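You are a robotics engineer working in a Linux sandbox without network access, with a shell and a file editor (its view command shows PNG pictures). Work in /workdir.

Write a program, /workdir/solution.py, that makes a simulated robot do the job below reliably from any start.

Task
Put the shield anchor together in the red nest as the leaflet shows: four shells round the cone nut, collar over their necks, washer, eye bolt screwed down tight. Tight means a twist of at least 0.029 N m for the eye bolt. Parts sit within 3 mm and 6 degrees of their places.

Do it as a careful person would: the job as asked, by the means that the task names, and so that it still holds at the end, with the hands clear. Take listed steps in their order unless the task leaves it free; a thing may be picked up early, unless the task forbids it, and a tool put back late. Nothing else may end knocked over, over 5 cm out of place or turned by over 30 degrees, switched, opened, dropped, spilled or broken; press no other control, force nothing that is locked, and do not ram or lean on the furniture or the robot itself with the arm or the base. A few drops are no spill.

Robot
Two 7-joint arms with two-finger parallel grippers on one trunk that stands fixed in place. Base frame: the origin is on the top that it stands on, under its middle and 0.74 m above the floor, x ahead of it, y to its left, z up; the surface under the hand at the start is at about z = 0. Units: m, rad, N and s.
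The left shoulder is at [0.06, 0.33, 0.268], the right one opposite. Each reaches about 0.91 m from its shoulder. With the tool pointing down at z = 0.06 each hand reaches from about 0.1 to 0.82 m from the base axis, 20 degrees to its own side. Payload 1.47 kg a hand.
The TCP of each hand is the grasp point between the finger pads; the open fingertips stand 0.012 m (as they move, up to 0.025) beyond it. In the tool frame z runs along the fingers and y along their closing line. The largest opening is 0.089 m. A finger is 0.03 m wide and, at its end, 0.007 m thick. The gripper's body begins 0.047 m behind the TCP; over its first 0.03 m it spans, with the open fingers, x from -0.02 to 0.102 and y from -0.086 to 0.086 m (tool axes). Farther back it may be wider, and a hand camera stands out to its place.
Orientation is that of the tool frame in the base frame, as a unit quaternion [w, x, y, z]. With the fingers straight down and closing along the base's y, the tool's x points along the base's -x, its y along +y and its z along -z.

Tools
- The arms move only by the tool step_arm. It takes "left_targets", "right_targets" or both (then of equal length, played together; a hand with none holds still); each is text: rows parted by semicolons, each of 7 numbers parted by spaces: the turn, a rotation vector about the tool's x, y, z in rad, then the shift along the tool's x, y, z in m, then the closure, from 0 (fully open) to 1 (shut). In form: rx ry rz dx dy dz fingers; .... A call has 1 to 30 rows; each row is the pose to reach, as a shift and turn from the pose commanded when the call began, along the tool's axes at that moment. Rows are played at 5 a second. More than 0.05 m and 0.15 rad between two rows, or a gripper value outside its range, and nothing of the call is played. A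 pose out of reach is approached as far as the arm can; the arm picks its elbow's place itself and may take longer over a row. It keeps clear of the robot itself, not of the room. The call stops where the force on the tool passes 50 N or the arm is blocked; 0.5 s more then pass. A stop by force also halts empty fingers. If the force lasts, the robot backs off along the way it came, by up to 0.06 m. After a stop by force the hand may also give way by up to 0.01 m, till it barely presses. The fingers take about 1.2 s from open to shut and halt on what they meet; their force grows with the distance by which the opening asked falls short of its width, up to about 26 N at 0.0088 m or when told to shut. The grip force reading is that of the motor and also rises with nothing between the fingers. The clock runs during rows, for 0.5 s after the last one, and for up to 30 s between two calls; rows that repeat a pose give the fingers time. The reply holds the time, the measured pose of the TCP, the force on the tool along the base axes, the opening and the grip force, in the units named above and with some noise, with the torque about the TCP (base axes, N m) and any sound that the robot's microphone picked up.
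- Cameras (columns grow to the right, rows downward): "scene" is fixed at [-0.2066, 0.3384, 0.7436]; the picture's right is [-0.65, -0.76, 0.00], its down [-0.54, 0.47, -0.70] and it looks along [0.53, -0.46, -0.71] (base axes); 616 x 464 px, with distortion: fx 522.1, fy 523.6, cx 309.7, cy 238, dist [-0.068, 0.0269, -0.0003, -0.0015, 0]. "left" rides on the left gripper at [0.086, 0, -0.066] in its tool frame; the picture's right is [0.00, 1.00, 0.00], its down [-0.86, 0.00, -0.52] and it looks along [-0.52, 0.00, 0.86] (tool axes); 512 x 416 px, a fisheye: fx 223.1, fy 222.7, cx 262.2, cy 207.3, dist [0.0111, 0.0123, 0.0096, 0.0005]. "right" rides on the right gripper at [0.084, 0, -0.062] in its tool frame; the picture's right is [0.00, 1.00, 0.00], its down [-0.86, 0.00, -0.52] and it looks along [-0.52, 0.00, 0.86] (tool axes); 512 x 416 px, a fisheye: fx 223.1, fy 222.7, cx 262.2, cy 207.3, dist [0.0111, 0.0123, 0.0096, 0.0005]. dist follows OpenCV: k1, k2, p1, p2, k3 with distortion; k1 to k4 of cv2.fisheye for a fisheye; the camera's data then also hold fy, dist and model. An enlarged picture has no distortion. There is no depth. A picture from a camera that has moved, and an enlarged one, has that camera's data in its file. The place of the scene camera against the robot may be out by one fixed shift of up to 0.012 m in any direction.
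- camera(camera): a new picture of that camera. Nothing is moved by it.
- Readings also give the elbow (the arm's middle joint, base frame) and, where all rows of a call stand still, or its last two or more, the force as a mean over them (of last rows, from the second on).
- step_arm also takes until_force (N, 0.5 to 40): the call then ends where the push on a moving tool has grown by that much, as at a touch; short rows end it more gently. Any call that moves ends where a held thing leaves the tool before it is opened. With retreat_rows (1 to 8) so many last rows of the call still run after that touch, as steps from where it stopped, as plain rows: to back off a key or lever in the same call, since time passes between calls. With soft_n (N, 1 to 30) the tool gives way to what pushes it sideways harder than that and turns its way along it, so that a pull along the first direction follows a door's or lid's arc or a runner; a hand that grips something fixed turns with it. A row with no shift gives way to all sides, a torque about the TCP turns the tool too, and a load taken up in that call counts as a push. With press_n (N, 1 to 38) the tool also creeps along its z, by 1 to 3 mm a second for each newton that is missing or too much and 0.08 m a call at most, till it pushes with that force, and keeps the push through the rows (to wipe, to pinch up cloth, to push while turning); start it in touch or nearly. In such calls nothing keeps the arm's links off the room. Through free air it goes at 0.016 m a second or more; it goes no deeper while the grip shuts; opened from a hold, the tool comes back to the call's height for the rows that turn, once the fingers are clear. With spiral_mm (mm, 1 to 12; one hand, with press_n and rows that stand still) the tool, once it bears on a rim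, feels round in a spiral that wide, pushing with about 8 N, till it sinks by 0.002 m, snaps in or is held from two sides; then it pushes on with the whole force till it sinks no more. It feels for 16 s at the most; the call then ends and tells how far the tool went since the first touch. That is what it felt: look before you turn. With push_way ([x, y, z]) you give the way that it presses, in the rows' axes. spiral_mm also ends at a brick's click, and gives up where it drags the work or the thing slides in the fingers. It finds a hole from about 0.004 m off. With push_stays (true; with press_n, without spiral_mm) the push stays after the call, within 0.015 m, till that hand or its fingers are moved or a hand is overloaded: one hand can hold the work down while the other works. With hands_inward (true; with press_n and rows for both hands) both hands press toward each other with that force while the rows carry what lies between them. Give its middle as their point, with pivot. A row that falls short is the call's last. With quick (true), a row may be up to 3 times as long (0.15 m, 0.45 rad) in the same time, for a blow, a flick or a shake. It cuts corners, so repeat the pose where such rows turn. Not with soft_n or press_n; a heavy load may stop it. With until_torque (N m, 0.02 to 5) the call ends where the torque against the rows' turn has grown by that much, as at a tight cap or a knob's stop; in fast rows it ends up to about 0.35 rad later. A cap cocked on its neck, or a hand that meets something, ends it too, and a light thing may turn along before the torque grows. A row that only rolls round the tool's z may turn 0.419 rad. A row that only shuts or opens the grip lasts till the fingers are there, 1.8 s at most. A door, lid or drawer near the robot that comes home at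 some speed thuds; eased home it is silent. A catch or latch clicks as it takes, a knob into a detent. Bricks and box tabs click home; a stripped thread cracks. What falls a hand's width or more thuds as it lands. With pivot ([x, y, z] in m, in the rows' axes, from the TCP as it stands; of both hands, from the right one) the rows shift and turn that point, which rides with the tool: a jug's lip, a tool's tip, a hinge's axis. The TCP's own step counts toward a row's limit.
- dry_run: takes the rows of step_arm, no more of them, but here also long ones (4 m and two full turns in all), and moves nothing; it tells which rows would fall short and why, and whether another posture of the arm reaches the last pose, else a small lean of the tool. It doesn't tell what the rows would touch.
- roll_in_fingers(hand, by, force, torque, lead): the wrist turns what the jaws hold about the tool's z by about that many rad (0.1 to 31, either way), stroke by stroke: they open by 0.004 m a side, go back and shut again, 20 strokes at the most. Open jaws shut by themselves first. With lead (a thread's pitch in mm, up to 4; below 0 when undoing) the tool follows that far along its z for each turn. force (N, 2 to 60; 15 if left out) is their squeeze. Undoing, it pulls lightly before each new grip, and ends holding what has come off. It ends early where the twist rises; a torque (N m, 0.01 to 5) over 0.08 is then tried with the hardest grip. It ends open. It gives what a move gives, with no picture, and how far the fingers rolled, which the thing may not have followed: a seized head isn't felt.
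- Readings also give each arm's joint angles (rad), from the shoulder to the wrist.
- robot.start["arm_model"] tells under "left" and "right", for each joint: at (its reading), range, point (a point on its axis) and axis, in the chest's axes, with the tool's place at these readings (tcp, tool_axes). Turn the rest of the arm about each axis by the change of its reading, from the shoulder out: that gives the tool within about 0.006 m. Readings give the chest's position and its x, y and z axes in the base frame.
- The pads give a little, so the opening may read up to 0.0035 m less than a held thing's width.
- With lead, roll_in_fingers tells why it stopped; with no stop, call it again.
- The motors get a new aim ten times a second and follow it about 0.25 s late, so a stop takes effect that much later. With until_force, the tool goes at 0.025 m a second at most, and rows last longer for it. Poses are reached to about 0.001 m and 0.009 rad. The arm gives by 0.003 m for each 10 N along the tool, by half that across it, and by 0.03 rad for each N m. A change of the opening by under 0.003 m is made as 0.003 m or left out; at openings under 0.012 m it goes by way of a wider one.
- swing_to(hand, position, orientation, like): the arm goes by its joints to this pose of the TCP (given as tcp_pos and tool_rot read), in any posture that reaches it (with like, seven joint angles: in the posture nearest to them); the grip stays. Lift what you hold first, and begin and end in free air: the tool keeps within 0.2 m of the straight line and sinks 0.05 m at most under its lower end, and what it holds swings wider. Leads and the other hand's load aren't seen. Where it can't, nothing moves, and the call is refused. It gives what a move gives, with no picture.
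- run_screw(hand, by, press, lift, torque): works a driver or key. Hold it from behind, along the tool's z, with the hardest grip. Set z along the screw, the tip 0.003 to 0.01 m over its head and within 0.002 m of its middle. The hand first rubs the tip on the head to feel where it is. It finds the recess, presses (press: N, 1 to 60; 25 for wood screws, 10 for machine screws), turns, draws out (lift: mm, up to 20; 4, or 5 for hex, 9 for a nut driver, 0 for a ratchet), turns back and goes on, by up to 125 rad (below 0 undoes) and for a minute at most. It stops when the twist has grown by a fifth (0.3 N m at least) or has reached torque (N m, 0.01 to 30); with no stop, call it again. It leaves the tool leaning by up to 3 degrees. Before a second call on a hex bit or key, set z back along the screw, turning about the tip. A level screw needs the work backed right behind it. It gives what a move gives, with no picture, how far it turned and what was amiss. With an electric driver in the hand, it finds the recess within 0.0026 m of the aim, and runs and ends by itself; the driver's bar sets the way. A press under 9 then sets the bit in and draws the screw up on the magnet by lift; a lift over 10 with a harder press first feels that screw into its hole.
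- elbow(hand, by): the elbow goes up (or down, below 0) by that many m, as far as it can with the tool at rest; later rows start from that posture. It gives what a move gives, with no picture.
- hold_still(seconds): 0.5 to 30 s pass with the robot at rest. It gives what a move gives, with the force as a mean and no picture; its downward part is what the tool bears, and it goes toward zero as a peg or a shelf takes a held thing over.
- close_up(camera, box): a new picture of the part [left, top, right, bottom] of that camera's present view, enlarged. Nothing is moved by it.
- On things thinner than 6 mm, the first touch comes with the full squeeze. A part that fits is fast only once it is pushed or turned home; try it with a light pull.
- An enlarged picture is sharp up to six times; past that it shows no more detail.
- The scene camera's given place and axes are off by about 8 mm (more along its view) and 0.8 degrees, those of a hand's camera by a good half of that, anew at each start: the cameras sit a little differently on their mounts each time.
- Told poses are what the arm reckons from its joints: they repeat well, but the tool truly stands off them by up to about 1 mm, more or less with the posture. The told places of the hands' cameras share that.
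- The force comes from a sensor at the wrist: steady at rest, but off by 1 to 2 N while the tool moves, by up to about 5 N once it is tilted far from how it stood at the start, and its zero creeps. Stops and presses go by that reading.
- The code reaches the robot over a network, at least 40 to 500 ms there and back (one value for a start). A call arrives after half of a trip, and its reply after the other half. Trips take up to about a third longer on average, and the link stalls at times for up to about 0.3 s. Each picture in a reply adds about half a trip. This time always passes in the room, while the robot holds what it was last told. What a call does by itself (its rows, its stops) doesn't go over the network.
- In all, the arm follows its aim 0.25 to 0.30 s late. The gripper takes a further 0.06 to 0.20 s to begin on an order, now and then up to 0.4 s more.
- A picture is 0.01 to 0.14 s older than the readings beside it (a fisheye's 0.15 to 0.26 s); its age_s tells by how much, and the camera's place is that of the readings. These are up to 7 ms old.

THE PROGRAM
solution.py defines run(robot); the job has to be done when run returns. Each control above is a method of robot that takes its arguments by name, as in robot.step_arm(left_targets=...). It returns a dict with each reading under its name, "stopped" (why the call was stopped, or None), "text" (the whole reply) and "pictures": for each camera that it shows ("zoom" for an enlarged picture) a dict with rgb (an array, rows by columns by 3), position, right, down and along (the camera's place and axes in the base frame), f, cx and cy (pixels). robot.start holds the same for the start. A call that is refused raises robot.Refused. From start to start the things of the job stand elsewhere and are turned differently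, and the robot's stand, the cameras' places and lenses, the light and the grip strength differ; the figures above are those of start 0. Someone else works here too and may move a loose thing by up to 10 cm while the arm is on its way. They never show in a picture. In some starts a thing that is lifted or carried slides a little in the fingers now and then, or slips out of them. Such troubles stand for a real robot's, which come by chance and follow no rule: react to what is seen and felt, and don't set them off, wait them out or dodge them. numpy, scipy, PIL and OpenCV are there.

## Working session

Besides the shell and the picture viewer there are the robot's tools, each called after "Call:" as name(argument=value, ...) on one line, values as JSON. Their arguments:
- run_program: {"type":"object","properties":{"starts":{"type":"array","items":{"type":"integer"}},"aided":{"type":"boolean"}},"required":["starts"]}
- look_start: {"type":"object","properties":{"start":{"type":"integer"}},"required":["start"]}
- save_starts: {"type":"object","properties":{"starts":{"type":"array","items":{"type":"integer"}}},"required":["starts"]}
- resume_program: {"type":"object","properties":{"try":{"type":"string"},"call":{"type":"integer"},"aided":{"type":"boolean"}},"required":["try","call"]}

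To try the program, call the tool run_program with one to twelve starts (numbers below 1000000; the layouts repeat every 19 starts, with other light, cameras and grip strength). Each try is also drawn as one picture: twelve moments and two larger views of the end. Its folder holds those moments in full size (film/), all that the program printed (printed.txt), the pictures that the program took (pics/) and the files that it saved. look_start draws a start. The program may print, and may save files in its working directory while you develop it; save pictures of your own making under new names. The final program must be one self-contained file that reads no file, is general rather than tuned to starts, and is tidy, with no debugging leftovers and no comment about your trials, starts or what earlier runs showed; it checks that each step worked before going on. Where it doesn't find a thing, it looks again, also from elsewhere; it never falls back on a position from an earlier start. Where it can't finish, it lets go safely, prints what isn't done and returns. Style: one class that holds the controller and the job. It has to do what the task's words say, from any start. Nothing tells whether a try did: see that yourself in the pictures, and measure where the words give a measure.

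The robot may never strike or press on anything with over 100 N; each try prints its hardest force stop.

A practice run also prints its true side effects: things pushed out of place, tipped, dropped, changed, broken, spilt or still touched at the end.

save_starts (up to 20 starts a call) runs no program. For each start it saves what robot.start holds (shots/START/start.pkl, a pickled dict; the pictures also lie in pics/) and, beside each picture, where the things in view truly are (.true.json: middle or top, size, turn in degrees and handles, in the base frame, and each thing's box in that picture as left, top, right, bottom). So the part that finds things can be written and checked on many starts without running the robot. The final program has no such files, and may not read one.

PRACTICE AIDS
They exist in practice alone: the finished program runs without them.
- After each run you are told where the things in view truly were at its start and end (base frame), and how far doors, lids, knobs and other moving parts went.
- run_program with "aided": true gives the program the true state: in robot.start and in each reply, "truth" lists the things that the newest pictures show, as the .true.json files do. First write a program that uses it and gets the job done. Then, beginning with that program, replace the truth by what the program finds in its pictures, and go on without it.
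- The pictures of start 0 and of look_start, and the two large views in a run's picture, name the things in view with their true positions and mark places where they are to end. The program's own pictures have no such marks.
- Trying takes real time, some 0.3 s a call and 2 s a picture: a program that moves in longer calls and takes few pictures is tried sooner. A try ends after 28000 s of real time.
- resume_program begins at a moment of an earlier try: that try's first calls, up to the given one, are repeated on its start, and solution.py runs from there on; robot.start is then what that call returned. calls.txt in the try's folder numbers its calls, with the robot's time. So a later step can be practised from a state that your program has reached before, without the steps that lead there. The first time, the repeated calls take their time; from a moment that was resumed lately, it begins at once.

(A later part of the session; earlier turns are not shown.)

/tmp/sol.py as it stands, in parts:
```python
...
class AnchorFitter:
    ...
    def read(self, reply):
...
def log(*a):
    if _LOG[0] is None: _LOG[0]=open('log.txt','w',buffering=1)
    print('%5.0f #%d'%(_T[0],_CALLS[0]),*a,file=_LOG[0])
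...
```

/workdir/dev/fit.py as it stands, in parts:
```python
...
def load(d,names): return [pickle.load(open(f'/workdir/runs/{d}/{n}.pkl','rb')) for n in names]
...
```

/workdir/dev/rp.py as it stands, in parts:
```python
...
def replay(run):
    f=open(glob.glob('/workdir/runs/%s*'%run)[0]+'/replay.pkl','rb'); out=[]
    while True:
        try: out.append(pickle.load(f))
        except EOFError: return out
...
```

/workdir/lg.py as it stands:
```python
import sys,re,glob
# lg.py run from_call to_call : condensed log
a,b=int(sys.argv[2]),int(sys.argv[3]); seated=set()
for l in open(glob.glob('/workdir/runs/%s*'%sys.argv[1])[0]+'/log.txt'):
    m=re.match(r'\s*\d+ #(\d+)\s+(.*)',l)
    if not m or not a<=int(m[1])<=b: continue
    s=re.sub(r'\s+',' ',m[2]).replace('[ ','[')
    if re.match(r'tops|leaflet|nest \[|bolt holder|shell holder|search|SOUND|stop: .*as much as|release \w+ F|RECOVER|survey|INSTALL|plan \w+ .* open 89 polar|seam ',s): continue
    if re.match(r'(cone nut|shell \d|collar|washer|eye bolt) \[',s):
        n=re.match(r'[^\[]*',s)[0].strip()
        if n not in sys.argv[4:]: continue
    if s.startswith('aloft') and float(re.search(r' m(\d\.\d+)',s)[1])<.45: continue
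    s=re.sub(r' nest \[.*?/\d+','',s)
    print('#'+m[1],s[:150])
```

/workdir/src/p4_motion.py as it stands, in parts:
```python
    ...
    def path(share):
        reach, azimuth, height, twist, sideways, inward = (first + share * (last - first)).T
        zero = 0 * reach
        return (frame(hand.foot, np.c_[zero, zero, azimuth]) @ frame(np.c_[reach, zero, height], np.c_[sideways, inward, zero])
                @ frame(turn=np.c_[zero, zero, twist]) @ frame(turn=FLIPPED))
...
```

```bash
cd /workdir && grep -n "DROPPING\|DROPS" runs/026_start17/log.txt; tail -60 runs/026_start17/log.txt | cut -c1-200; ls runs/026_start17
```

```text
1:    0 #0 DROPS {'collar': 0.7810919808937248, 'eye bolt': 0.9140142439227652}
122:  531 #323 DROPPING collar [191.  101.  170.4] tilt(-2.1 -10.8 +1) hd65 m0.75/0
  650 #424    dry: right hand would fall short: row 1, 2 (row 1: the arm would meet the other arm; short by 0.007 m and 0.0 rad; another posture of the arm reaches the last pose)
  650 #425    dry: right hand would fall short: row 1, 2, 3 (row 1: the arm would meet the other arm; short by 0.007 m and 0.0 rad; another posture of the arm reaches the last pose)
  650 #426    dry: right hand would fall short: row 1, 2, 3, 4, 5, 6, 7, 8, 9 (row 1: the arm would meet the other arm; short by 0.007 m and 0.0 rad; another posture of the arm reaches the 
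  650 #427    dry: right hand would fall short: row 1 (row 1: the arm would meet the other arm; short by 0.007 m and 0.0 rad; another posture of the arm reaches the last pose)
  650 #428    dry: right hand would fall short: row 1 (row 1: the arm would meet the other arm; short by 0.007 m and 0.0 rad; another posture of the arm reaches the last pose)
  650 #429    dry: right hand would fall short: row 1, 2, 3, 4, 5, 6, 7, 8 (row 1: the arm would meet the other arm; short by 0.007 m and 0.0 rad; another posture of the arm reaches the las
  650 #430    dry: right hand would fall short: row 1, 2 (row 1: the arm would meet the other arm; short by 0.007 m and 0.0 rad; another posture of the arm reaches the last pose)
  650 #430 TROUBLE in choose : no hand has a clear way there 
  650 #430 RECOVER collar False
  650 #430 INSTALL collar
  650 #431    dry: right hand would fall short: row 1 (row 1: the arm would meet the other arm; short by 0.007 m and 0.0 rad; another posture of the arm reaches the last pose)
  650 #432    dry: right hand would fall short: row 1, 2, 3, 4, 5, 6, 7, 8, 9 (row 1: the arm would meet the other arm; short by 0.007 m and 0.0 rad; another posture of the arm reaches the 
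  650 #433    dry: right hand would fall short: row 1, 2, 3 (row 1: the arm would meet the other arm; short by 0.007 m and 0.0 rad; another posture of the arm reaches the last pose)
  650 #434    dry: right hand would fall short: row 1, 2 (row 1: the arm would meet the other arm; short by 0.007 m and 0.0 rad; another posture of the arm reaches the last pose)
  650 #435    dry: right hand would fall short: row 1, 2, 3 (row 1: the arm would meet the other arm; short by 0.007 m and 0.0 rad; another posture of the arm reaches the last pose)
  650 #436    dry: right hand would fall short: row 1, 2, 3, 4, 5, 6, 7, 8, 9 (row 1: the arm would meet the other arm; short by 0.007 m and 0.0 rad; another posture of the arm reaches the 
  650 #437    dry: right hand would fall short: row 1 (row 1: the arm would meet the other arm; short by 0.007 m and 0.0 rad; another posture of the arm reaches the last pose)
  650 #438    dry: right hand would fall short: row 1 (row 1: the arm would meet the other arm; short by 0.007 m and 0.0 rad; another posture of the arm reaches the last pose)
  650 #439    dry: right hand would fall short: row 1, 2, 3, 4, 5, 6, 7, 8 (row 1: the arm would meet the other arm; short by 0.007 m and 0.0 rad; another posture of the arm reaches the las
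  650 #440    dry: right hand would fall short: row 1, 2 (row 1: the arm would meet the other arm; short by 0.007 m and 0.0 rad; another posture of the arm reaches the last pose)
  650 #440 TROUBLE in choose : no hand has a clear way there 
  650 #440 RECOVER collar True
  650 #440 PUT DOWN
  650 #441    dry: right hand would fall short: row 1, 2, 3, 4, 5, 6, 7, 8, 9, 10, 11, 12, 13, 14 (row 1: the arm would meet the other arm; short by 0.007 m and 0.0 rad; another posture of 
  650 #442    dry: right hand would fall short: row 1 (row 1: the arm would meet the other arm; short by 0.007 m and 0.0 rad; another posture of the arm reaches the last pose)
  650 #443    dry: right hand would fall short: row 1, 2, 3, 4, 5 (row 1: the arm would meet the other arm; short by 0.024 m and 0.0 rad; another posture of the arm reaches the last pose)
  650 #444    dry: right hand would fall short: row 1, 2, 3, 4, 5, 6, 7, 8 (row 1: the arm would meet the other arm; short by 0.024 m and 0.0 rad; another posture of the arm reaches the las
  650 #445    dry: right hand would fall short: row 1, 2, 3 (row 1: the arm would meet the other arm; short by 0.024 m and 0.0 rad; another posture of the arm reaches the last pose)
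  650 #446    dry: right hand would fall short: row 1, 2, 3, 4, 5, 6, 7, 8, 9, 10, 11, 12, 13 (row 1: the arm would meet the other arm; short by 0.007 m and 0.0 rad; another posture of the 
  650 #447    dry: right hand would fall short: row 1, 2, 3, 4, 5, 6, 7, 8, 9, 10, 11, 12 (row 1: the arm would meet the other arm; short by 0.024 m and 0.0 rad; another posture of the arm 
  650 #448    dry: right hand would fall short: row 1 (row 1: the arm would meet the other arm; short by 0.007 m and 0.0 rad; another posture of the arm reaches the last pose)
  650 #449    dry: right hand would fall short: row 1 (row 1: the arm would meet the other arm; short by 0.007 m and 0.0 rad; another posture of the arm reaches the last pose)
  650 #450    dry: right hand would fall short: row 1, 2, 3, 4, 5, 6, 7, 8, 9, 10, 11, 12, 13 (row 1: the arm would meet the other arm; short by 0.024 m and 0.0 rad; another posture of the 
  650 #450 TROUBLE in choose : no hand has a clear way there 
  650 #450 RECOVER collar False
  650 #450 INSTALL collar
  650 #451    dry: right hand would fall short: row 1 (row 1: the arm would meet the other arm; short by 0.007 m and 0.0 rad; another posture of the arm reaches the last pose)
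  650 #452    dry: right hand would fall short: row 1, 2, 3, 4, 5, 6, 7, 8, 9 (row 1: the arm would meet the other arm; short by 0.007 m and 0.0 rad; another posture of the arm reaches the 
  650 #453    dry: right hand would fall short: row 1, 2, 3 (row 1: the arm would meet the other arm; short by 0.007 m and 0.0 rad; another posture of the arm reaches the last pose)
  650 #454    dry: right hand would fall short: row 1, 2 (row 1: the arm would meet the other arm; short by 0.007 m and 0.0 rad; another posture of the arm reaches the last pose)
  650 #455    dry: right hand would fall short: row 1, 2, 3 (row 1: the arm would meet the other arm; short by 0.007 m and 0.0 rad; another posture of the arm reaches the last pose)
  650 #456    dry: right hand would fall short: row 1, 2, 3, 4, 5, 6, 7, 8, 9 (row 1: the arm would meet the other arm; short by 0.007 m and 0.0 rad; another posture of the arm reaches the 
  650 #457    dry: right hand would fall short: row 1 (row 1: the arm would meet the other arm; short by 0.007 m and 0.0 rad; another posture of the arm reaches the last pose)
  650 #458    dry: right hand would fall short: row 1 (row 1: the arm would meet the other arm; short by 0.007 m and 0.0 rad; another posture of the arm reaches the last pose)
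  650 #459    dry: right hand would fall short: row 1, 2, 3, 4, 5, 6, 7, 8 (row 1: the arm would meet the other arm; short by 0.007 m and 0.0 rad; another posture of the arm reaches the las
  650 #460    dry: right hand would fall short: row 1, 2 (row 1: the arm would meet the other arm; short by 0.007 m and 0.0 rad; another posture of the arm reaches the last pose)
  650 #460 TROUBLE in choose : no hand has a clear way there 
  650 #460 TROUBLE in persist : the collar gives trouble again and again 
  650 #460 PUT DOWN
  650 #461    dry: right hand would fall short: row 1, 2, 3, 4, 5, 6, 7, 8, 9, 10, 11, 12, 13, 14 (row 1: the arm would meet the other arm; short by 0.007 m and 0.0 rad; another posture of 
  650 #462    dry: right hand would fall short: row 1 (row 1: the arm would meet the other arm; short by 0.007 m and 0.0 rad; another posture of the arm reaches the last pose)
  650 #463    dry: right hand would fall short: row 1, 2, 3, 4, 5 (row 1: the arm would meet the other arm; short by 0.024 m and 0.0 rad; another posture of the arm reaches the last pose)
  650 #464    dry: right hand would fall short: row 1, 2, 3, 4, 5, 6, 7, 8 (row 1: the arm would meet the other arm; short by 0.024 m and 0.0 rad; another posture of the arm reaches the las
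  650 #465    dry: right hand would fall short: row 1, 2, 3 (row 1: the arm would meet the other arm; short by 0.024 m and 0.0 rad; another posture of the arm reaches the last pose)
  650 #466    dry: right hand would fall short: row 1, 2, 3, 4, 5, 6, 7, 8, 9, 10, 11, 12, 13 (row 1: the arm would meet the other arm; short by 0.007 m and 0.0 rad; another posture of the 
  650 #467    dry: right hand would fall short: row 1, 2, 3, 4, 5, 6, 7, 8, 9, 10, 11, 12 (row 1: the arm would meet the other arm; short by 0.024 m and 0.0 rad; another posture of the arm 
  650 #468    dry: right hand would fall short: row 1 (row 1: the arm would meet the other arm; short by 0.007 m and 0.0 rad; another posture of the arm reaches the last pose)
  650 #469    dry: right hand would fall short: row 1 (row 1: the arm would meet the other arm; short by 0.007 m and 0.0 rad; another posture of the arm reaches the last pose)
  650 #470    dry: right hand would fall short: row 1, 2, 3, 4, 5, 6, 7, 8, 9, 10, 11, 12, 13 (row 1: the arm would meet the other arm; short by 0.024 m and 0.0 rad; another posture of the 
  650 #470 TROUBLE in choose : no hand has a clear way there 
calls.txt
dbg
film
film.png
log.txt
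pics
printed.txt
replay.pkl
solution.py
state179.pkl
state219.pkl
state259.pkl
state302.pkl
state4.pkl
state71.pkl
```

```bash
cd /workdir && python lg.py 026_start17 320 402 collar | cut -c1-190; sed -n '385,396p' runs/026_start17/calls.txt | cut -c1-200
```

```text
#322 took collar top right w26.4
#323 DROPPING collar [191. 101. 170.4] tilt(-2.1 -10.8 +1) hd65 m0.75/0
#325 TROUBLE in play : the collar slipped out of the right hand 
#369 collar [188. 158. 12.] tilt(-0.0 0.0 -1) hd0 m0.60/0
#372 plan right cost 0.33 gap 24.0 elbow 311 wrist 0.69 open 41 bottom polar [504.5 75.3 33.8 75. 0.1 -0. ]
#375 locate collar [187.5 156. 12. ] tilt(0.6 -0.4 -1) hd-1 m0.74/161 [36]
#376 plan right cost 0.26 gap 24.1 elbow 234 wrist 0.69 open 41 bottom polar [502.5 75.3 33.8 73.5 -0.7 0.2]
#383 locate collar [187.7 155.8 12. ] tilt(0.7 -0.8 -1) hd-1 m0.76/152 [37]
#390 took collar bottom right w26.4
#391 dry: right hand would fall short: row 1 (row 1: the arm would meet the other arm; short by 0.007 m and 0.0 rad; another posture of the arm reaches the
#392 dry: right hand would fall short: row 1, 2, 3, 4, 5, 6, 7, 8, 9 (row 1: the arm would meet the other arm; short by 0.007 m and 0.0 rad; another postur
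#393 dry: right hand would fall short: row 1, 2, 3 (row 1: the arm would meet the other arm; short by 0.007 m and 0.0 rad; another posture of the arm reach
#394 dry: right hand would fall short: row 1, 2 (row 1: the arm would meet the other arm; short by 0.007 m and 0.0 rad; another posture of the arm reaches 
#395 dry: right hand would fall short: row 1, 2, 3 (row 1: the arm would meet the other arm; short by 0.007 m and 0.0 rad; another posture of the arm reach
#396 dry: right hand would fall short: row 1, 2, 3, 4, 5, 6, 7, 8, 9 (row 1: the arm would meet the other arm; short by 0.007 m and 0.0 rad; another postur
#397 dry: right hand would fall short: row 1 (row 1: the arm would meet the other arm; short by 0.007 m and 0.0 rad; another posture of the arm reaches the
#398 dry: right hand would fall short: row 1 (row 1: the arm would meet the other arm; short by 0.007 m and 0.0 rad; another posture of the arm reaches the
#399 dry: right hand would fall short: row 1, 2, 3, 4, 5, 6, 7, 8 (row 1: the arm would meet the other arm; short by 0.007 m and 0.0 rad; another posture o
#400 dry: right hand would fall short: row 1, 2 (row 1: the arm would meet the other arm; short by 0.007 m and 0.0 rad; another posture of the arm reaches 
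#400 TROUBLE in choose : no hand has a clear way there 
#401 dry: right hand would fall short: row 1 (row 1: the arm would meet the other arm; short by 0.007 m and 0.0 rad; another posture of the arm reaches the
#402 dry: right hand would fall short: row 1, 2, 3, 4, 5, 6, 7, 8, 9 (row 1: the arm would meet the other arm; short by 0.007 m and 0.0 rad; another postur
385 642.4 s step_arm
386 643.4 s step_arm
387 644.6 s step_arm
388 646.3 s step_arm
389 648.5 s step_arm
390 649.9 s step_arm
391 650.3 s dry_run
392 650.5 s dry_run
393 650.6 s dry_run
394 650.8 s dry_run
395 651.0 s dry_run
396 651.1 s dry_run
```

View /workdir/runs/026_start17/film.png

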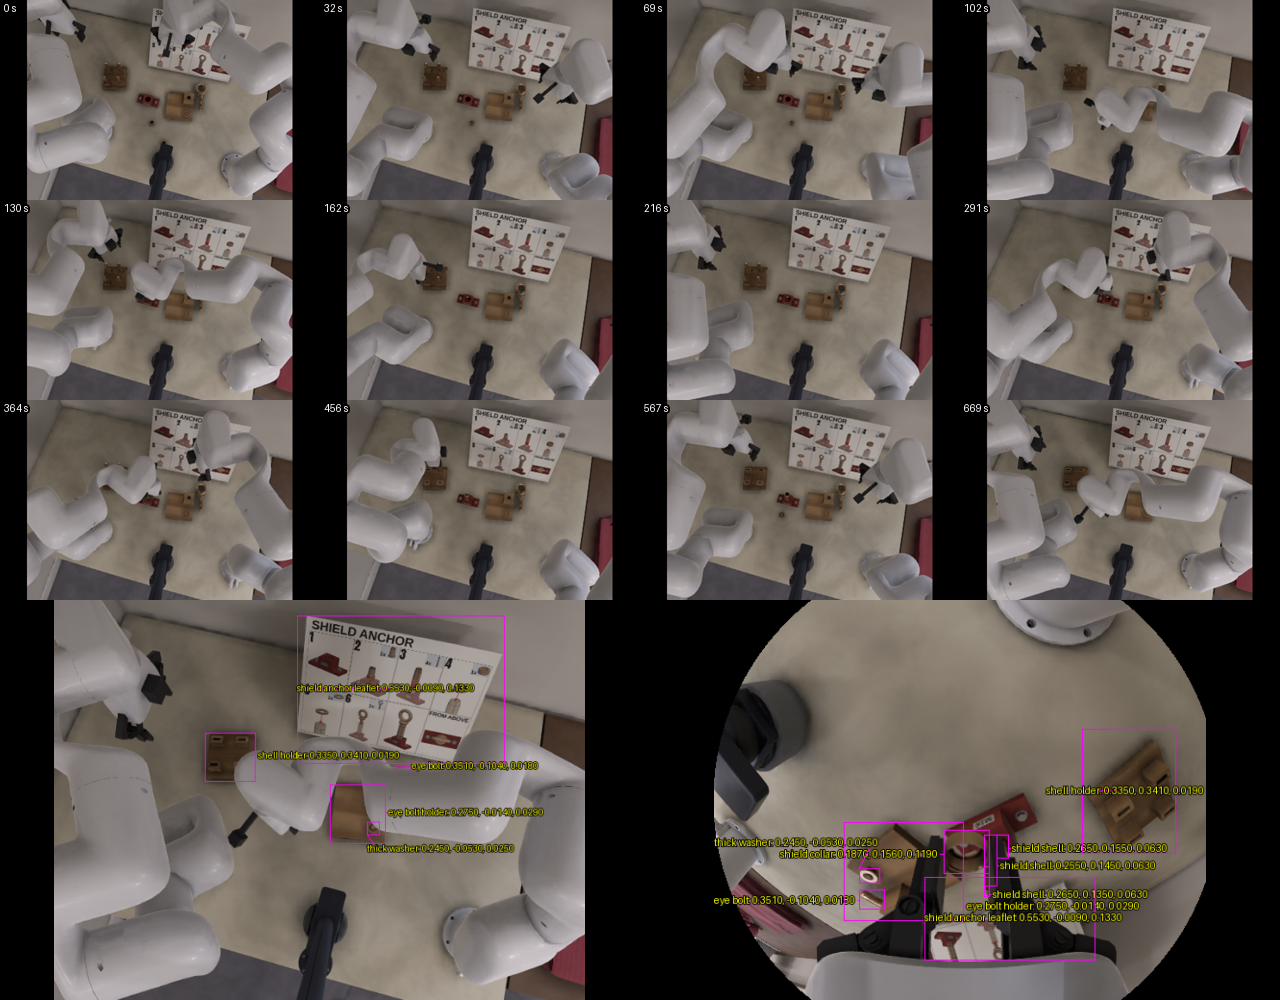

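```bash
cd /workdir && grep -n "DROPPING\|DROPS" runs/026_start16/log.txt; python lg.py 026_start16 0 2000 "shell 1" "shell 2" "shell 3" | awk '/DROPPING/{p=1} p' | cut -c1-190 | head -120
```

```text
1:    0 #0 DROPS {'cone nut': 0.29119290064881376, 'shell 1': 0.4777562722127864, 'shell 2': 0.03890027696450071, 'shell 3': 0.5107988585375891, 'collar': 0.45333708344411516, 'washer': 0.09131236460737058, 'eye bolt': 0.10184434684745391}
31:  146 #60 DROPPING cone nut [339.5 -51.7 124.9] tilt(-0.1 0.1 +1) hd-3 m0.62/0
89:  441 #197 DROPPING shell 1 [296.5 262.3 169.7] tilt(0.2 0.4 +1) hd-171 m0.86/0
137:  675 #310 DROPPING shell 2 [362.1 284.2  59.2] tilt(-0.3 0.3 +1) hd174 m0.68/0
183:  913 #425 DROPPING shell 3 [355.9 221.5 170.7] tilt(-0.4 0.1 +1) hd174 m0.78/0
#60 DROPPING cone nut [339.5 -51.7 124.9] tilt(-0.1 0.1 +1) hd-3 m0.62/0
#62 TROUBLE in play : the cone nut slipped out of the right hand 
#111 aloft BOLT bolt holder 6 [205.2 -85.6 15.3] tilt(-87.0 -3.0 +0) hd-177 m0.64/1112 [13]
#111 shell 1 [295.1 292.6 13.8] tilt(-0.1 0.0 +1) hd175 m0.86/0
#111 shell 2 [289.1 228.6 13.8] tilt(-0.1 0.1 +1) hd175 m0.79/0
#111 shell 3 [363. 285.9 13.9] tilt(-0.3 0.1 +1) hd174 m0.65/0
#114 plan right cost 3.49 gap 1.9 elbow 318 wrist 1.01 open 41 side polar [397.7 34.8 37. 101.5 -27.5 10.1]
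#117 locate cone nut [384.7 -113.2 13.3] tilt(-44.3 45.1 +0) hd135 m0.83/163 [14]
#118 plan right cost 2.78 gap 2.6 elbow 261 wrist 1.03 open 41 side polar [395.6 35.4 36.4 101. -26.6 11.9]
#124 locate cone nut [384.8 -113. 13.4] tilt(-44.3 45.1 +0) hd135 m0.89/162 [15]
#131 took cone nut side right w25.6
#132 plan right cost 0.88 gap 30.0 elbow 321 wrist 0.58 open 0 polar [422.5 39.9 200. 57.5 75.9 -48.3]
#135 plan left cost 0.83 gap 14.5 elbow 360 wrist 0.96 open 34 top polar [406.6 -40.9 256.2 -41.8 -10.8 -11.6]
#140 locate cone nut [366.7 73.4 201.2] tilt(2.9 -14.0 +1) hd86 m0.66/492 [16]
#141 plan left cost 1.07 gap 15.0 elbow 369 wrist 0.89 open 34 top polar [404.6 -40.4 257.4 -38. -12.5 -15.8]
#149 locate cone nut [366.7 73.6 201.4] tilt(5.7 -16.2 +1) hd83 m0.74/486 [17]
#154 release right [367.8 73.8 201.5] tilt(5.8 -16.3 +1) hd83 m0.62/0 F [3.4 1. -1. ]
#156 took cone nut top left w18.4
#160 plan left cost 0.76 gap 28.0 elbow 359 wrist 0.86 open 0 polar [283.2 -57.8 66.7 102.9 33.5 7.7]
#166 sight cone nut [216. 93.1 58.5] tilt(1.6 4.5 +1) hd-147 m0.79/246 slid [1.6 2.2 -0.1 3. -3.9 3.1] [18]
#170 touched; to go [0.3 -0. -2. ] tcp z 66.5
#170 release left [215.8 94.3 12.6] tilt(0.0 0.3 +1) hd-150 m0.79/246 F [-0.2 -0.1 1. ]
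#174 sight cone nut [215.7 94.5 13. ] tilt(0.0 0.0 +1) hd-147 m0.82/263 [19]
#177 plan left cost 0.55 gap 30.0 elbow 450 wrist 0.96 open 20 top polar [229.2 -9.2 123.4 -86.3 0. -0.1]
#181 locate shell 1 [294.6 290.8 13.8] tilt(-0.0 0.6 +1) hd175 m0.94/271 [20]
#182 plan left cost 0.39 gap 30.0 elbow 449 wrist 0.96 open 20 top polar [228.9 -9.3 123.4 -86.1 -0.6 -0.1]
#189 locate shell 1 [294.9 292. 13.8] tilt(-0.1 0.2 +1) hd174 m0.95/260 [21]
#196 took shell 1 top left w4.9
#197 DROPPING shell 1 [296.5 262.3 169.7] tilt(0.2 0.4 +1) hd-171 m0.86/0
#199 TROUBLE in play : the shell 1 slipped out of the left hand 
#248 aloft SHELL shell holder 4 [282.9 261.7 37.3] tilt(-68.9 -12.6 +0) hd-167 m0.81/838 [27]
#248 aloft BOLT bolt holder 6 [205. -85.8 15.9] tilt(-87.2 -2.8 +0) hd-177 m0.57/1122 [28]
#248 shell 1 [289.1 228.5 13.8] tilt(-0.1 0.1 +1) hd175 m0.81/0
#248 shell 2 [363. 285.8 13.9] tilt(-0.2 -0.0 +1) hd174 m0.68/0
#248 shell 3 [356.7 221.9 13.9] tilt(-0.1 0.2 +1) hd174 m0.76/0
#251 plan left cost 0.43 gap 30.0 elbow 438 wrist 0.90 open 20 top polar [242.1 -24.5 123.5 -70.8 -0. -0.2]
#255 locate shell 1 [288.5 227.4 13.8] tilt(-0.0 0.3 +1) hd174 m0.84/270 [29]
#256 plan left cost 0.29 gap 30.0 elbow 438 wrist 0.90 open 20 top polar [241.9 -24.7 123.5 -71.4 -0.2 -0.2]
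#263 locate shell 1 [289. 227.2 13.9] tilt(-0.3 0.6 +1) hd174 m0.88/262 [30]
#270 took shell 1 top left w4.9
#271 plan left cost 0.26 gap 30.0 elbow 437 wrist 0.90 open 0 polar [289.3 -57.4 136.1 57.5 -0. -0. ]
#277 sight shell 1 [217.9 82. 61.6] tilt(0.1 -0.6 +1) hd-90 m0.86/348 slid [-0.6 1.5 0.8 -0.2 0.4 -0.6] [31]
#283 release left [216.4 94.1 28.3] tilt(0.1 0.2 +1) hd-90 m0.86/348 F [0.5 -0.2 -0.2]
#288 sight shell 1 [216.5 94.5 18. ] tilt(0.3 0.0 +1) hd-92 m0.86/422 [32]
#291 plan left cost 0.40 gap 30.0 elbow 418 wrist 0.82 open 20 top polar [297. -8.4 123.5 -87.5 0. -0.2]
#295 locate shell 2 [362.6 284.8 14. ] tilt(-0.2 0.2 +1) hd174 m0.84/271 [33]
#296 plan left cost 0.25 gap 30.0 elbow 418 wrist 0.82 open 20 top polar [296.8 -8.5 123.6 -87.6 -0.2 -0.3]
#303 locate shell 2 [362.5 284.9 13.9] tilt(-0.1 0.4 +1) hd174 m0.92/262 [34]
#310 took shell 2 top left w4.9
#310 DROPPING shell 2 [362.1 284.2 59.2] tilt(-0.3 0.3 +1) hd174 m0.68/0
#312 TROUBLE in play : the shell 2 slipped out of the left hand 
#361 aloft SHELL shell holder 4 [344.4 290.6 99.6] tilt(5.4 -8.0 -1) hd-17 m0.45/554 
#361 aloft SHELL shell holder 4 [291.2 263.5 39.7] tilt(-69.0 -12.5 +0) hd-167 m0.67/865 [40]
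#361 aloft BOLT bolt holder 6 [204.9 -85.7 15.8] tilt(-87.3 -2.7 +0) hd-177 m0.56/1098 [41]
#361 shell 1 [216.5 94.5 18. ] tilt(0.3 0.0 +1) hd-92 m0.86/422
#361 shell 2 [363. 285.6 13.7] tilt(-0.2 0.0 +1) hd173 m0.68/0
#361 shell 3 [356.8 221.8 13.8] tilt(-0.2 0.3 +1) hd174 m0.78/0
#364 plan left cost 0.43 gap 30.0 elbow 285 wrist 0.81 open 20 top polar [297.2 -8.4 123.3 91.8 0. -0.2]
#367 locate shell 2 [359.6 285.5 13.7] tilt(0.2 0.9 +1) hd174 m0.66/271 [42]
#368 plan left cost 0.38 gap 30.0 elbow 286 wrist 0.82 open 20 top polar [294.4 -8.2 123.3 92.4 -0.9 0.1]
#375 locate shell 2 [360.3 287.5 13.6] tilt(0.0 0.5 +1) hd177 m0.67/256 [43]
#382 took shell 2 top left w4.9
#383 plan left cost 0.28 gap 30.0 elbow 382 wrist 0.93 open 0 polar [274.6 -55.5 135.9 55.5 -0. -0. ]
#389 sight shell 2 [216.4 107.4 63. ] tilt(-0.5 1.1 +1) hd93 m0.75/436 slid [-1.7 -1.2 1.6 -0.7 1. 2.4] [44]
#397 release left [217.3 94.5 28.6] tilt(-0.1 0.1 +1) hd90 m0.75/436 F [-0.3 -0.1 0. ]
#402 sight shell 2 [217.4 93.6 18.5] tilt(-0.0 0.6 +1) hd89 m0.85/431 [45]
#405 plan left cost 0.33 gap 30.0 elbow 398 wrist 0.78 open 20 top polar [306.9 -20.4 123.4 -75.6 -0.2 -0.3]
#409 locate shell 3 [355.9 221.2 13.8] tilt(-0.2 0.2 +1) hd174 m0.75/271 [46]
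#410 plan left cost 0.17 gap 30.0 elbow 395 wrist 0.78 open 20 top polar [306.3 -20.5 123.5 -75.4 -0.1 -0.3]
#417 locate shell 3 [356.1 221.4 13.9] tilt(-0.3 0.5 +1) hd173 m0.81/261 [47]
#424 took shell 3 top left w4.9
#425 DROPPING shell 3 [355.9 221.5 170.7] tilt(-0.4 0.1 +1) hd174 m0.78/0
#427 TROUBLE in play : the shell 3 slipped out of the left hand 
#478 aloft SHELL shell holder 4 [282.2 261.7 37.4] tilt(-68.8 -12.9 +0) hd-167 m0.84/862 [54]
#478 aloft BOLT bolt holder 6 [205.2 -85.6 16.1] tilt(-87.4 -2.6 +0) hd-177 m0.60/1102 [55]
#478 shell 1 [216.6 94.3 18.1] tilt(0.2 0.1 +1) hd-92 m0.91/413
#478 shell 2 [217.4 93.6 18.5] tilt(-0.0 0.6 +1) hd89 m0.85/431
#478 shell 3 [279.5 184.2 13.7] tilt(-19.8 -70.2 +0) hd-110 m0.78/0
#481 plan left cost 2.85 gap 6.8 elbow 474 wrist 0.34 open 32 side polar [268.8 -38.3 30.2 -71.3 -17.7 -4.7]
#485 locate shell 3 [278.3 183.9 13.3] tilt(-19.9 -70.1 +0) hd-110 m0.81/293 [56]
#486 plan left cost 3.09 gap 5.6 elbow 476 wrist 0.34 open 32 side polar [267.8 -38.5 30.5 -71.2 -18.2 -5.2]
#494 locate shell 3 [278.1 183.7 13.1] tilt(-19.9 -70.1 +0) hd-110 m0.85/303 [57]
#498 touched; to go [-0.5 -0.3 -2.6] tcp z 29.2
#503 TROUBLE in take : the fingers did not shut on the shell 3 
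#552 aloft SHELL shell holder 4 [285. 263.9 30.9] tilt(-65.9 -10.7 +0) hd-168 m0.55/582 [65]
#552 aloft BOLT bolt holder 5 [205.2 -85.5 16.2] tilt(-87.2 -2.8 +0) hd-177 m0.57/917 [66]
#552 shell 1 [216.6 94.3 18.1] tilt(0.2 0.1 +1) hd-92 m0.91/413
#552 shell 2 [217.4 93.6 18.5] tilt(-0.0 0.6 +1) hd89 m0.85/431
#552 shell 3 [275.6 185.2 14. ] tilt(-18.1 -71.9 +0) hd-108 m0.78/0
#555 plan left cost 3.98 gap 5.2 elbow 469 wrist 0.34 open 32 side polar [265.8 -38.6 30.5 -69.2 -17.7 -5. ]
#559 locate shell 3 [274.6 184.6 13.4] tilt(-18.2 -71.8 +0) hd-108 m0.81/293 [67]
#560 plan left cost 4.27 gap 4.4 elbow 478 wrist 0.32 open 32 side polar [265.1 -38.8 30.2 -69.2 -18.2 -6. ]
#568 locate shell 3 [274.3 184.5 13.3] tilt(-18.2 -71.8 +0) hd-108 m0.86/307 [68]
#572 touched; to go [-0.3 -0.1 -2.5] tcp z 28.9
#577 TROUBLE in take : the fingers did not shut on the shell 3 
#627 aloft SHELL shell holder 4 [282. 262. 37.5] tilt(-68.7 -12.9 +0) hd-167 m0.84/871 [76]
#627 aloft BOLT bolt holder 6 [205.2 -85.4 15.8] tilt(-87.3 -2.7 +0) hd-177 m0.57/1106 [77]
#627 shell 1 [216.6 94.3 18.1] tilt(0.2 0.1 +1) hd-92 m0.91/413
#627 shell 2 [217.4 93.6 18.5] tilt(-0.0 0.6 +1) hd89 m0.85/431
#627 shell 3 [273.9 185.7 14. ] tilt(-16.7 -73.3 +0) hd-107 m0.80/0
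#630 plan right cost 4.56 gap 6.1 elbow 309 wrist 0.73 open 32 any polar [534.4 67.3 27.3 5.9 1.8 0.4]
#634 locate shell 3 [271.3 187.6 14.2] tilt(-16.7 -73.3 +0) hd-107 m0.81/318 [78]
#635 plan right cost 4.22 gap 7.6 elbow 229 wrist 0.73 open 32 any polar [535.1 67.7 26.9 5.6 1.7 0. ]
#643 locate shell 3 [271.5 188.9 14.1] tilt(-16.7 -73.3 +0) hd-107 m0.80/328 [79]
#647 touched; to go [0.2 -0.6 -2.3] tcp z 25.1
#652 TROUBLE in take : the fingers did not shut on the shell 3 
#702 aloft SHELL shell holder 4 [282. 262. 37.1] tilt(-68.7 -12.9 +0) hd-167 m0.83/861 [87]
#702 aloft BOLT bolt holder 6 [205. -85.6 16. ] tilt(-87.3 -2.7 +0) hd-177 m0.58/1100 [88]
#702 shell 1 [216.6 94.3 18.1] tilt(0.2 0.1 +1) hd-92 m0.91/413
#702 shell 2 [217.4 93.6 18.5] tilt(-0.0 0.6 +1) hd89 m0.85/431
#702 shell 3 [264.4 189. 12.8] tilt(-12.0 -78.0 +0) hd-102 m0.70/0
#705 plan left cost 5.46 gap 5.6 elbow 290 wrist 0.48 open 32 any polar [258.5 -39.5 26.4 117.5 -0.1 0. ]
#708 locate shell 3 [264.3 190.2 12.2] tilt(-12.0 -78.0 +0) hd-102 m0.74/317 [89]
#709 plan left cost 5.82 gap 6.4 elbow 293 wrist 0.47 open 32 any polar [257.4 -39.3 27.1 117.3 -0.5 -0.9]
#717 locate shell 3 [263.4 189.8 12.5] tilt(-11.9 -78.1 +0) hd-102 m0.77/339 [90]
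#721 touched; to go [-0.3 0.2 -2.2] tcp z 25.5
#725 took shell 3 any left w17.3
#725 PUT DOWN
#726 plan left cost 0.67 gap 30.0 elbow 337 wrist 0.45 open 0 polar [408. -54. 25.4 -90. -0. 0. ]
#730 TROUBLE in play : the shell 3 slipped out of the left hand 
```

```bash
cd /workdir && cat dev/rp.py; cat > dev/t_w.py <<'E'
import sys,re,glob,pickle
sys.path.insert(0,'/workdir/dev')
import numpy as np
for d in sorted(glob.glob('/workdir/runs/02[3-9]_*')+glob.glob('/workdir/runs/03*')):
    try: L=open(d+'/log.txt').read().split('\n')
    except: continue
    ev=[];plan=loc=touch=None
    for l in L:
        m=re.match(r'\s*\d+ #(\d+)\s+(.*)',l)
        if not m: continue
        n,s=int(m[1]),re.sub(r'\s+',' ',m[2])
        if s.startswith('plan'): plan=s; touch=''
        if s.startswith('locate'): loc=s
        if s.startswith('touched'): touch=s
        if 'did not shut on the' in s or (s.startswith('took shell') and ' top ' not in s): ev.append((n,s,plan,loc,touch))
    if not ev: continue
    f=open(d+'/replay.pkl','rb'); R=[]
    try:
        while 1:
            a=pickle.load(f); a[2].pop('pictures',None); R.append(a)
    except EOFError: pass
    for n,s,plan,loc,touch in ev:
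        h=plan.split()[1]
        w=[round(1000*R[k][2][h+'_gripper_width'],1) for k in range(n-3,n+1) if h+'_gripper_width' in R[k][2]]
        print(d[-12:],n,s[-32:],w,re.sub('.*open','open',plan),'|',loc[7:60],touch[-10:])
E
python dev/t_w.py
```

```text
import pickle,glob,cv2,sys
def replay(run):
    f=open(glob.glob('/workdir/runs/%s*'%run)[0]+'/replay.pkl','rb'); out=[]
    while True:
        try: out.append(pickle.load(f))
        except EOFError: return out
if __name__=='__main__':
    R=replay(sys.argv[1])
    for k in map(int,sys.argv[2:]):
        n,kw,r=R[k]; print(k,n,{a:b for a,b in kw.items() if 'targets' not in a},r['text'].replace('\n',' | ')[:900])
s/025_start3 330 ers did not shut on the shell 4  [32.5, 32.5, 0.0, 32.0] open 32 polar [ 265.1 -40.1 27.2 -107.6 -3.2 -10.6] | shell 4 [298.2 178. 12.9] tilt(-57.8 -32.2 +0) hd-148 tcp z 28.9
s/025_start3 385 ers did not shut on the shell 4  [19.5, 19.5, 0.0, 20.0] open 20 polar [320.5 -32.8 120.6 -58.9 -6.1 0.8] | shell 4 [330.2 145.1 13.1] tilt(1.4 4.0 +1) hd178 m0. 
s/025_start3 477 ers did not shut on the shell 4  [32.5, 32.5, 0.0, 32.0] open 32 polar [ 269.3 -40.4 27.3 -107. -3.1 -11.3] | shell 4 [300.5 174.5 12.9] tilt(-57.4 -32.6 +0) hd-14 tcp z 28.9
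s/025_start3 565 ers did not shut on the shell 4  [32.0, 32.0, 0.0, 32.0] open 32 polar [510. 66. 27.3 -32.9 10.7 -4.7] | shell 4 [228.2 118.2 -4.1] tilt(57.0 33.0 +0) hd33 m0 tcp z 29.0
s/026_start0 294 took shell 4 side right w16.8 [32.4, 16.8, 16.8, 16.8] open 32 side polar [477.1 71.8 65.5 76.3 20. -3.6] | shell 4 [242.9 103.5 49.5] tilt(-58.2 31.6 +0) hd148  
/026_start13 444 ers did not shut on the shell 4  [32.8, 32.8, 6.4, 31.9] open 32 any polar [363.7 -78. 26.8 36. 0.2 0.6] | shell 4 [166.8 -51.9 -5. ] tilt(-47.8 42.2 +0) hd138  tcp z 25.1
/026_start13 574 ers did not shut on the shell 4  [31.9, 31.9, 3.5, 31.9] open 32 any polar [342.4 82. 30.3 55.7 15.6 -9.4] | shell 4 [101.9 15.8 13.5] tilt(47.9 -42.1 +0) hd-42 m tcp z 28.3
/026_start13 644 ers did not shut on the shell 4  [32.8, 32.8, 5.2, 31.9] open 32 side polar [316.8 75.2 29.1 55.6 2.3 6.2] | shell 4 [156.7 -43. -3.9] tilt(-40.9 49.1 +0) hd131 m tcp z 26.9
/026_start13 718 ers did not shut on the shell 4  [32.8, 32.8, 5.2, 31.9] open 32 side polar [325.1 77.1 31.8 52.6 17.6 -5.9] | shell 4 [157.8 -42.8 -3.7] tilt(-40.4 49.6 +0) hd130  tcp z 30.0
/026_start13 786 ers did not shut on the shell 4  [31.9, 31.9, 14.5, 31.9] open 32 side polar [351. -78.4 30.2 31. -10.6 15. ] | shell 4 [103.7 17.5 12.6] tilt(42.7 -47.3 +0) hd-47 m tcp z 28.8
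/026_start13 855 ers did not shut on the shell 4  [31.9, 31.9, 13.6, 31.9] open 32 side polar [ 320.4 77.2 30.4 -125.8 15.7 -8.8] | shell 4 [103.7 13.5 13.4] tilt(41.8 -48.2 +0) hd-48 m tcp z 28.7
/026_start13 925 took shell 4 any right w17.1 [32.5, 17.1, 17.1, 17.1] open 32 any polar [321.7 73.9 27. 59. -0.6 0.2] | shell 4 [109.3 22.2 -6.7] tilt(42.9 -47.1 +0) hd-47 m tcp z 24.9
/026_start16 503 ers did not shut on the shell 3  [32.0, 32.0, 5.2, 32.0] open 32 side polar [267.8 -38.5 30.5 -71.2 -18.2 -5.2] | shell 3 [278.1 183.7 13.1] tilt(-19.9 -70.1 +0) hd-11 tcp z 29.2
/026_start16 577 ers did not shut on the shell 3  [32.4, 32.4, 5.2, 32.0] open 32 side polar [265.1 -38.8 30.2 -69.2 -18.2 -6. ] | shell 3 [274.3 184.5 13.3] tilt(-18.2 -71.8 +0) hd-10 tcp z 28.9
/026_start16 652 ers did not shut on the shell 3  [32.0, 32.0, 5.9, 32.0] open 32 any polar [535.1 67.7 26.9 5.6 1.7 0. ] | shell 3 [271.5 188.9 14.1] tilt(-16.7 -73.3 +0) hd-10 tcp z 25.1
/026_start16 725 took shell 3 any left w17.3 [32.4, 17.3, 17.3, 16.7] open 32 any polar [257.4 -39.3 27.1 117.3 -0.5 -0.9] | shell 3 [263.4 189.8 12.5] tilt(-11.9 -78.1 +0) hd-10 tcp z 25.5
/026_start16 805 took shell 3 side right w17.3 [32.8, 17.3, 17.3, 17.3] open 32 side polar [427. 54.2 27. -17. 1.1 -1.2] | shell 3 [277.7 -7.3 -6.4] tilt(52.9 37.1 +0) hd37 m0. tcp z 24.9
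/026_start16 881 ers did not shut on the shell 3  [32.4, 32.4, 6.5, 32.0] open 32 side polar [539.3 67.1 26.7 67.1 0. -0.3] | shell 3 [297.5 137. -5.8] tilt(-44.1 45.9 +0) hd134 m 
s/026_start3 363 took shell 4 side right w17.2 [32.5, 17.2, 17.2, 17.2] open 32 side polar [549.1 64.4 36. 86.8 6.7 -9.5] | shell 4 [334. 145.7 30.2] tilt(-57.0 30.5 +0) hd149 m 
s/026_start5 346 ers did not shut on the shell 2  [32.4, 32.4, 0.0, 32.0] open 32 side polar [478. -26.1 28.8 -51.2 4.7 -5.3] | shell 2 [488.6 143.8 14. ] tilt(12.7 -77.3 +0) hd-77  tcp z 27.3
s/026_start7 415 took shell 4 side left w16.8 [31.9, 16.8, 16.8, 16.8] open 32 side polar [403.2 -3.6 26.8 8.9 -0.6 0.1] | shell 4 [422.6 300.4 -7.2] tilt(84.7 5.1 +0) hd5 m0.6 tcp z 25.0
s/026_start7 697 gers did not shut on the washer  [45.2, 45.2, 27.3, 44.7] open 45 top polar [420.1 -60.2 43.8 -82.8 18.5 1.9] | washer [270.9 -33. 13.5] tilt(-0.6 -0.2 +1) hd156 m0. tcp z 41.2
s/026_start7 762 gers did not shut on the washer  [44.7, 44.7, 0.0, 44.7] open 45 top polar [419.6 -59.8 43.9 96.1 15.8 0.2] | washer [271.8 -33.7 13.5] tilt(1.0 2.6 +1) hd111 m0.9 tcp z 41.6
s/026_start9 295 ers did not shut on the shell 4  [32.0, 32.0, 5.9, 32.0] open 32 side polar [458. 66.2 27.4 123.8 1.4 -1.7] | shell 4 [283.8 94.8 14.6] tilt(-80.3 -9.7 +0) hd-170  tcp z 25.7
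s/026_start9 367 ers did not shut on the shell 4  [32.7, 32.7, 5.3, 32.0] open 32 side polar [ 297.6 -51.3 30.3 -118.7 -17.4 8.5] | shell 4 [283.6 105.9 13.5] tilt(-79.6 -10.3 +0) hd-17 tcp z 28.8
s/026_start9 438 ers did not shut on the shell 4  [32.7, 32.7, 6.3, 32.0] open 32 side polar [ 300.5 -51.7 26.8 -116. 0.4 -0.7] | shell 4 [285.6 104.1 13.1] tilt(-77.7 -12.3 +0) hd-16 tcp z 25.5
s/026_start9 509 ers did not shut on the shell 4  [32.0, 32.0, 6.3, 32.0] open 32 side polar [ 307.8 -52.8 30.1 -115.1 17.1 -6.8] | shell 4 [286.6 92.9 13.3] tilt(-77.6 -12.4 +0) hd-168 tcp z 28.9
s/026_start9 581 ers did not shut on the shell 4  [32.3, 32.3, 5.3, 32.0] open 32 side polar [465.3 66.1 30.8 125.6 14.9 13.3] | shell 4 [285.3 104.2 13.1] tilt(-78.0 -12.0 +0) hd-16 tcp z 29.3
s/026_start9 655 took shell 4 side right w17.2 [32.0, 17.2, 17.2, 17.2] open 32 side polar [471. 67.3 29.7 123.6 -14.9 -9.9] | shell 4 [282.9 112.2 -6.4] tilt(-79.1 -10.9 +0) hd-16 tcp z 28.4
s/026_start9 733 ers did not shut on the shell 4  [32.0, 32.0, 11.9, 32.0] open 32 side polar [391.3 4.6 27.2 -90.4 -0.3 -1.2] | shell 4 [ 447.4 -259. -6.7] tilt(4.2 -85.8 +0) hd-86  tcp z 25.3
s/026_start9 801 ers did not shut on the shell 4  [32.0, 32.0, 5.3, 32.0] open 32 side polar [403.1 4.8 30.3 -91.1 -19.7 1.5] | shell 4 [ 460. -258.1 11.7] tilt(3.5 -86.1 +0) hd-87  tcp z 28.7
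```

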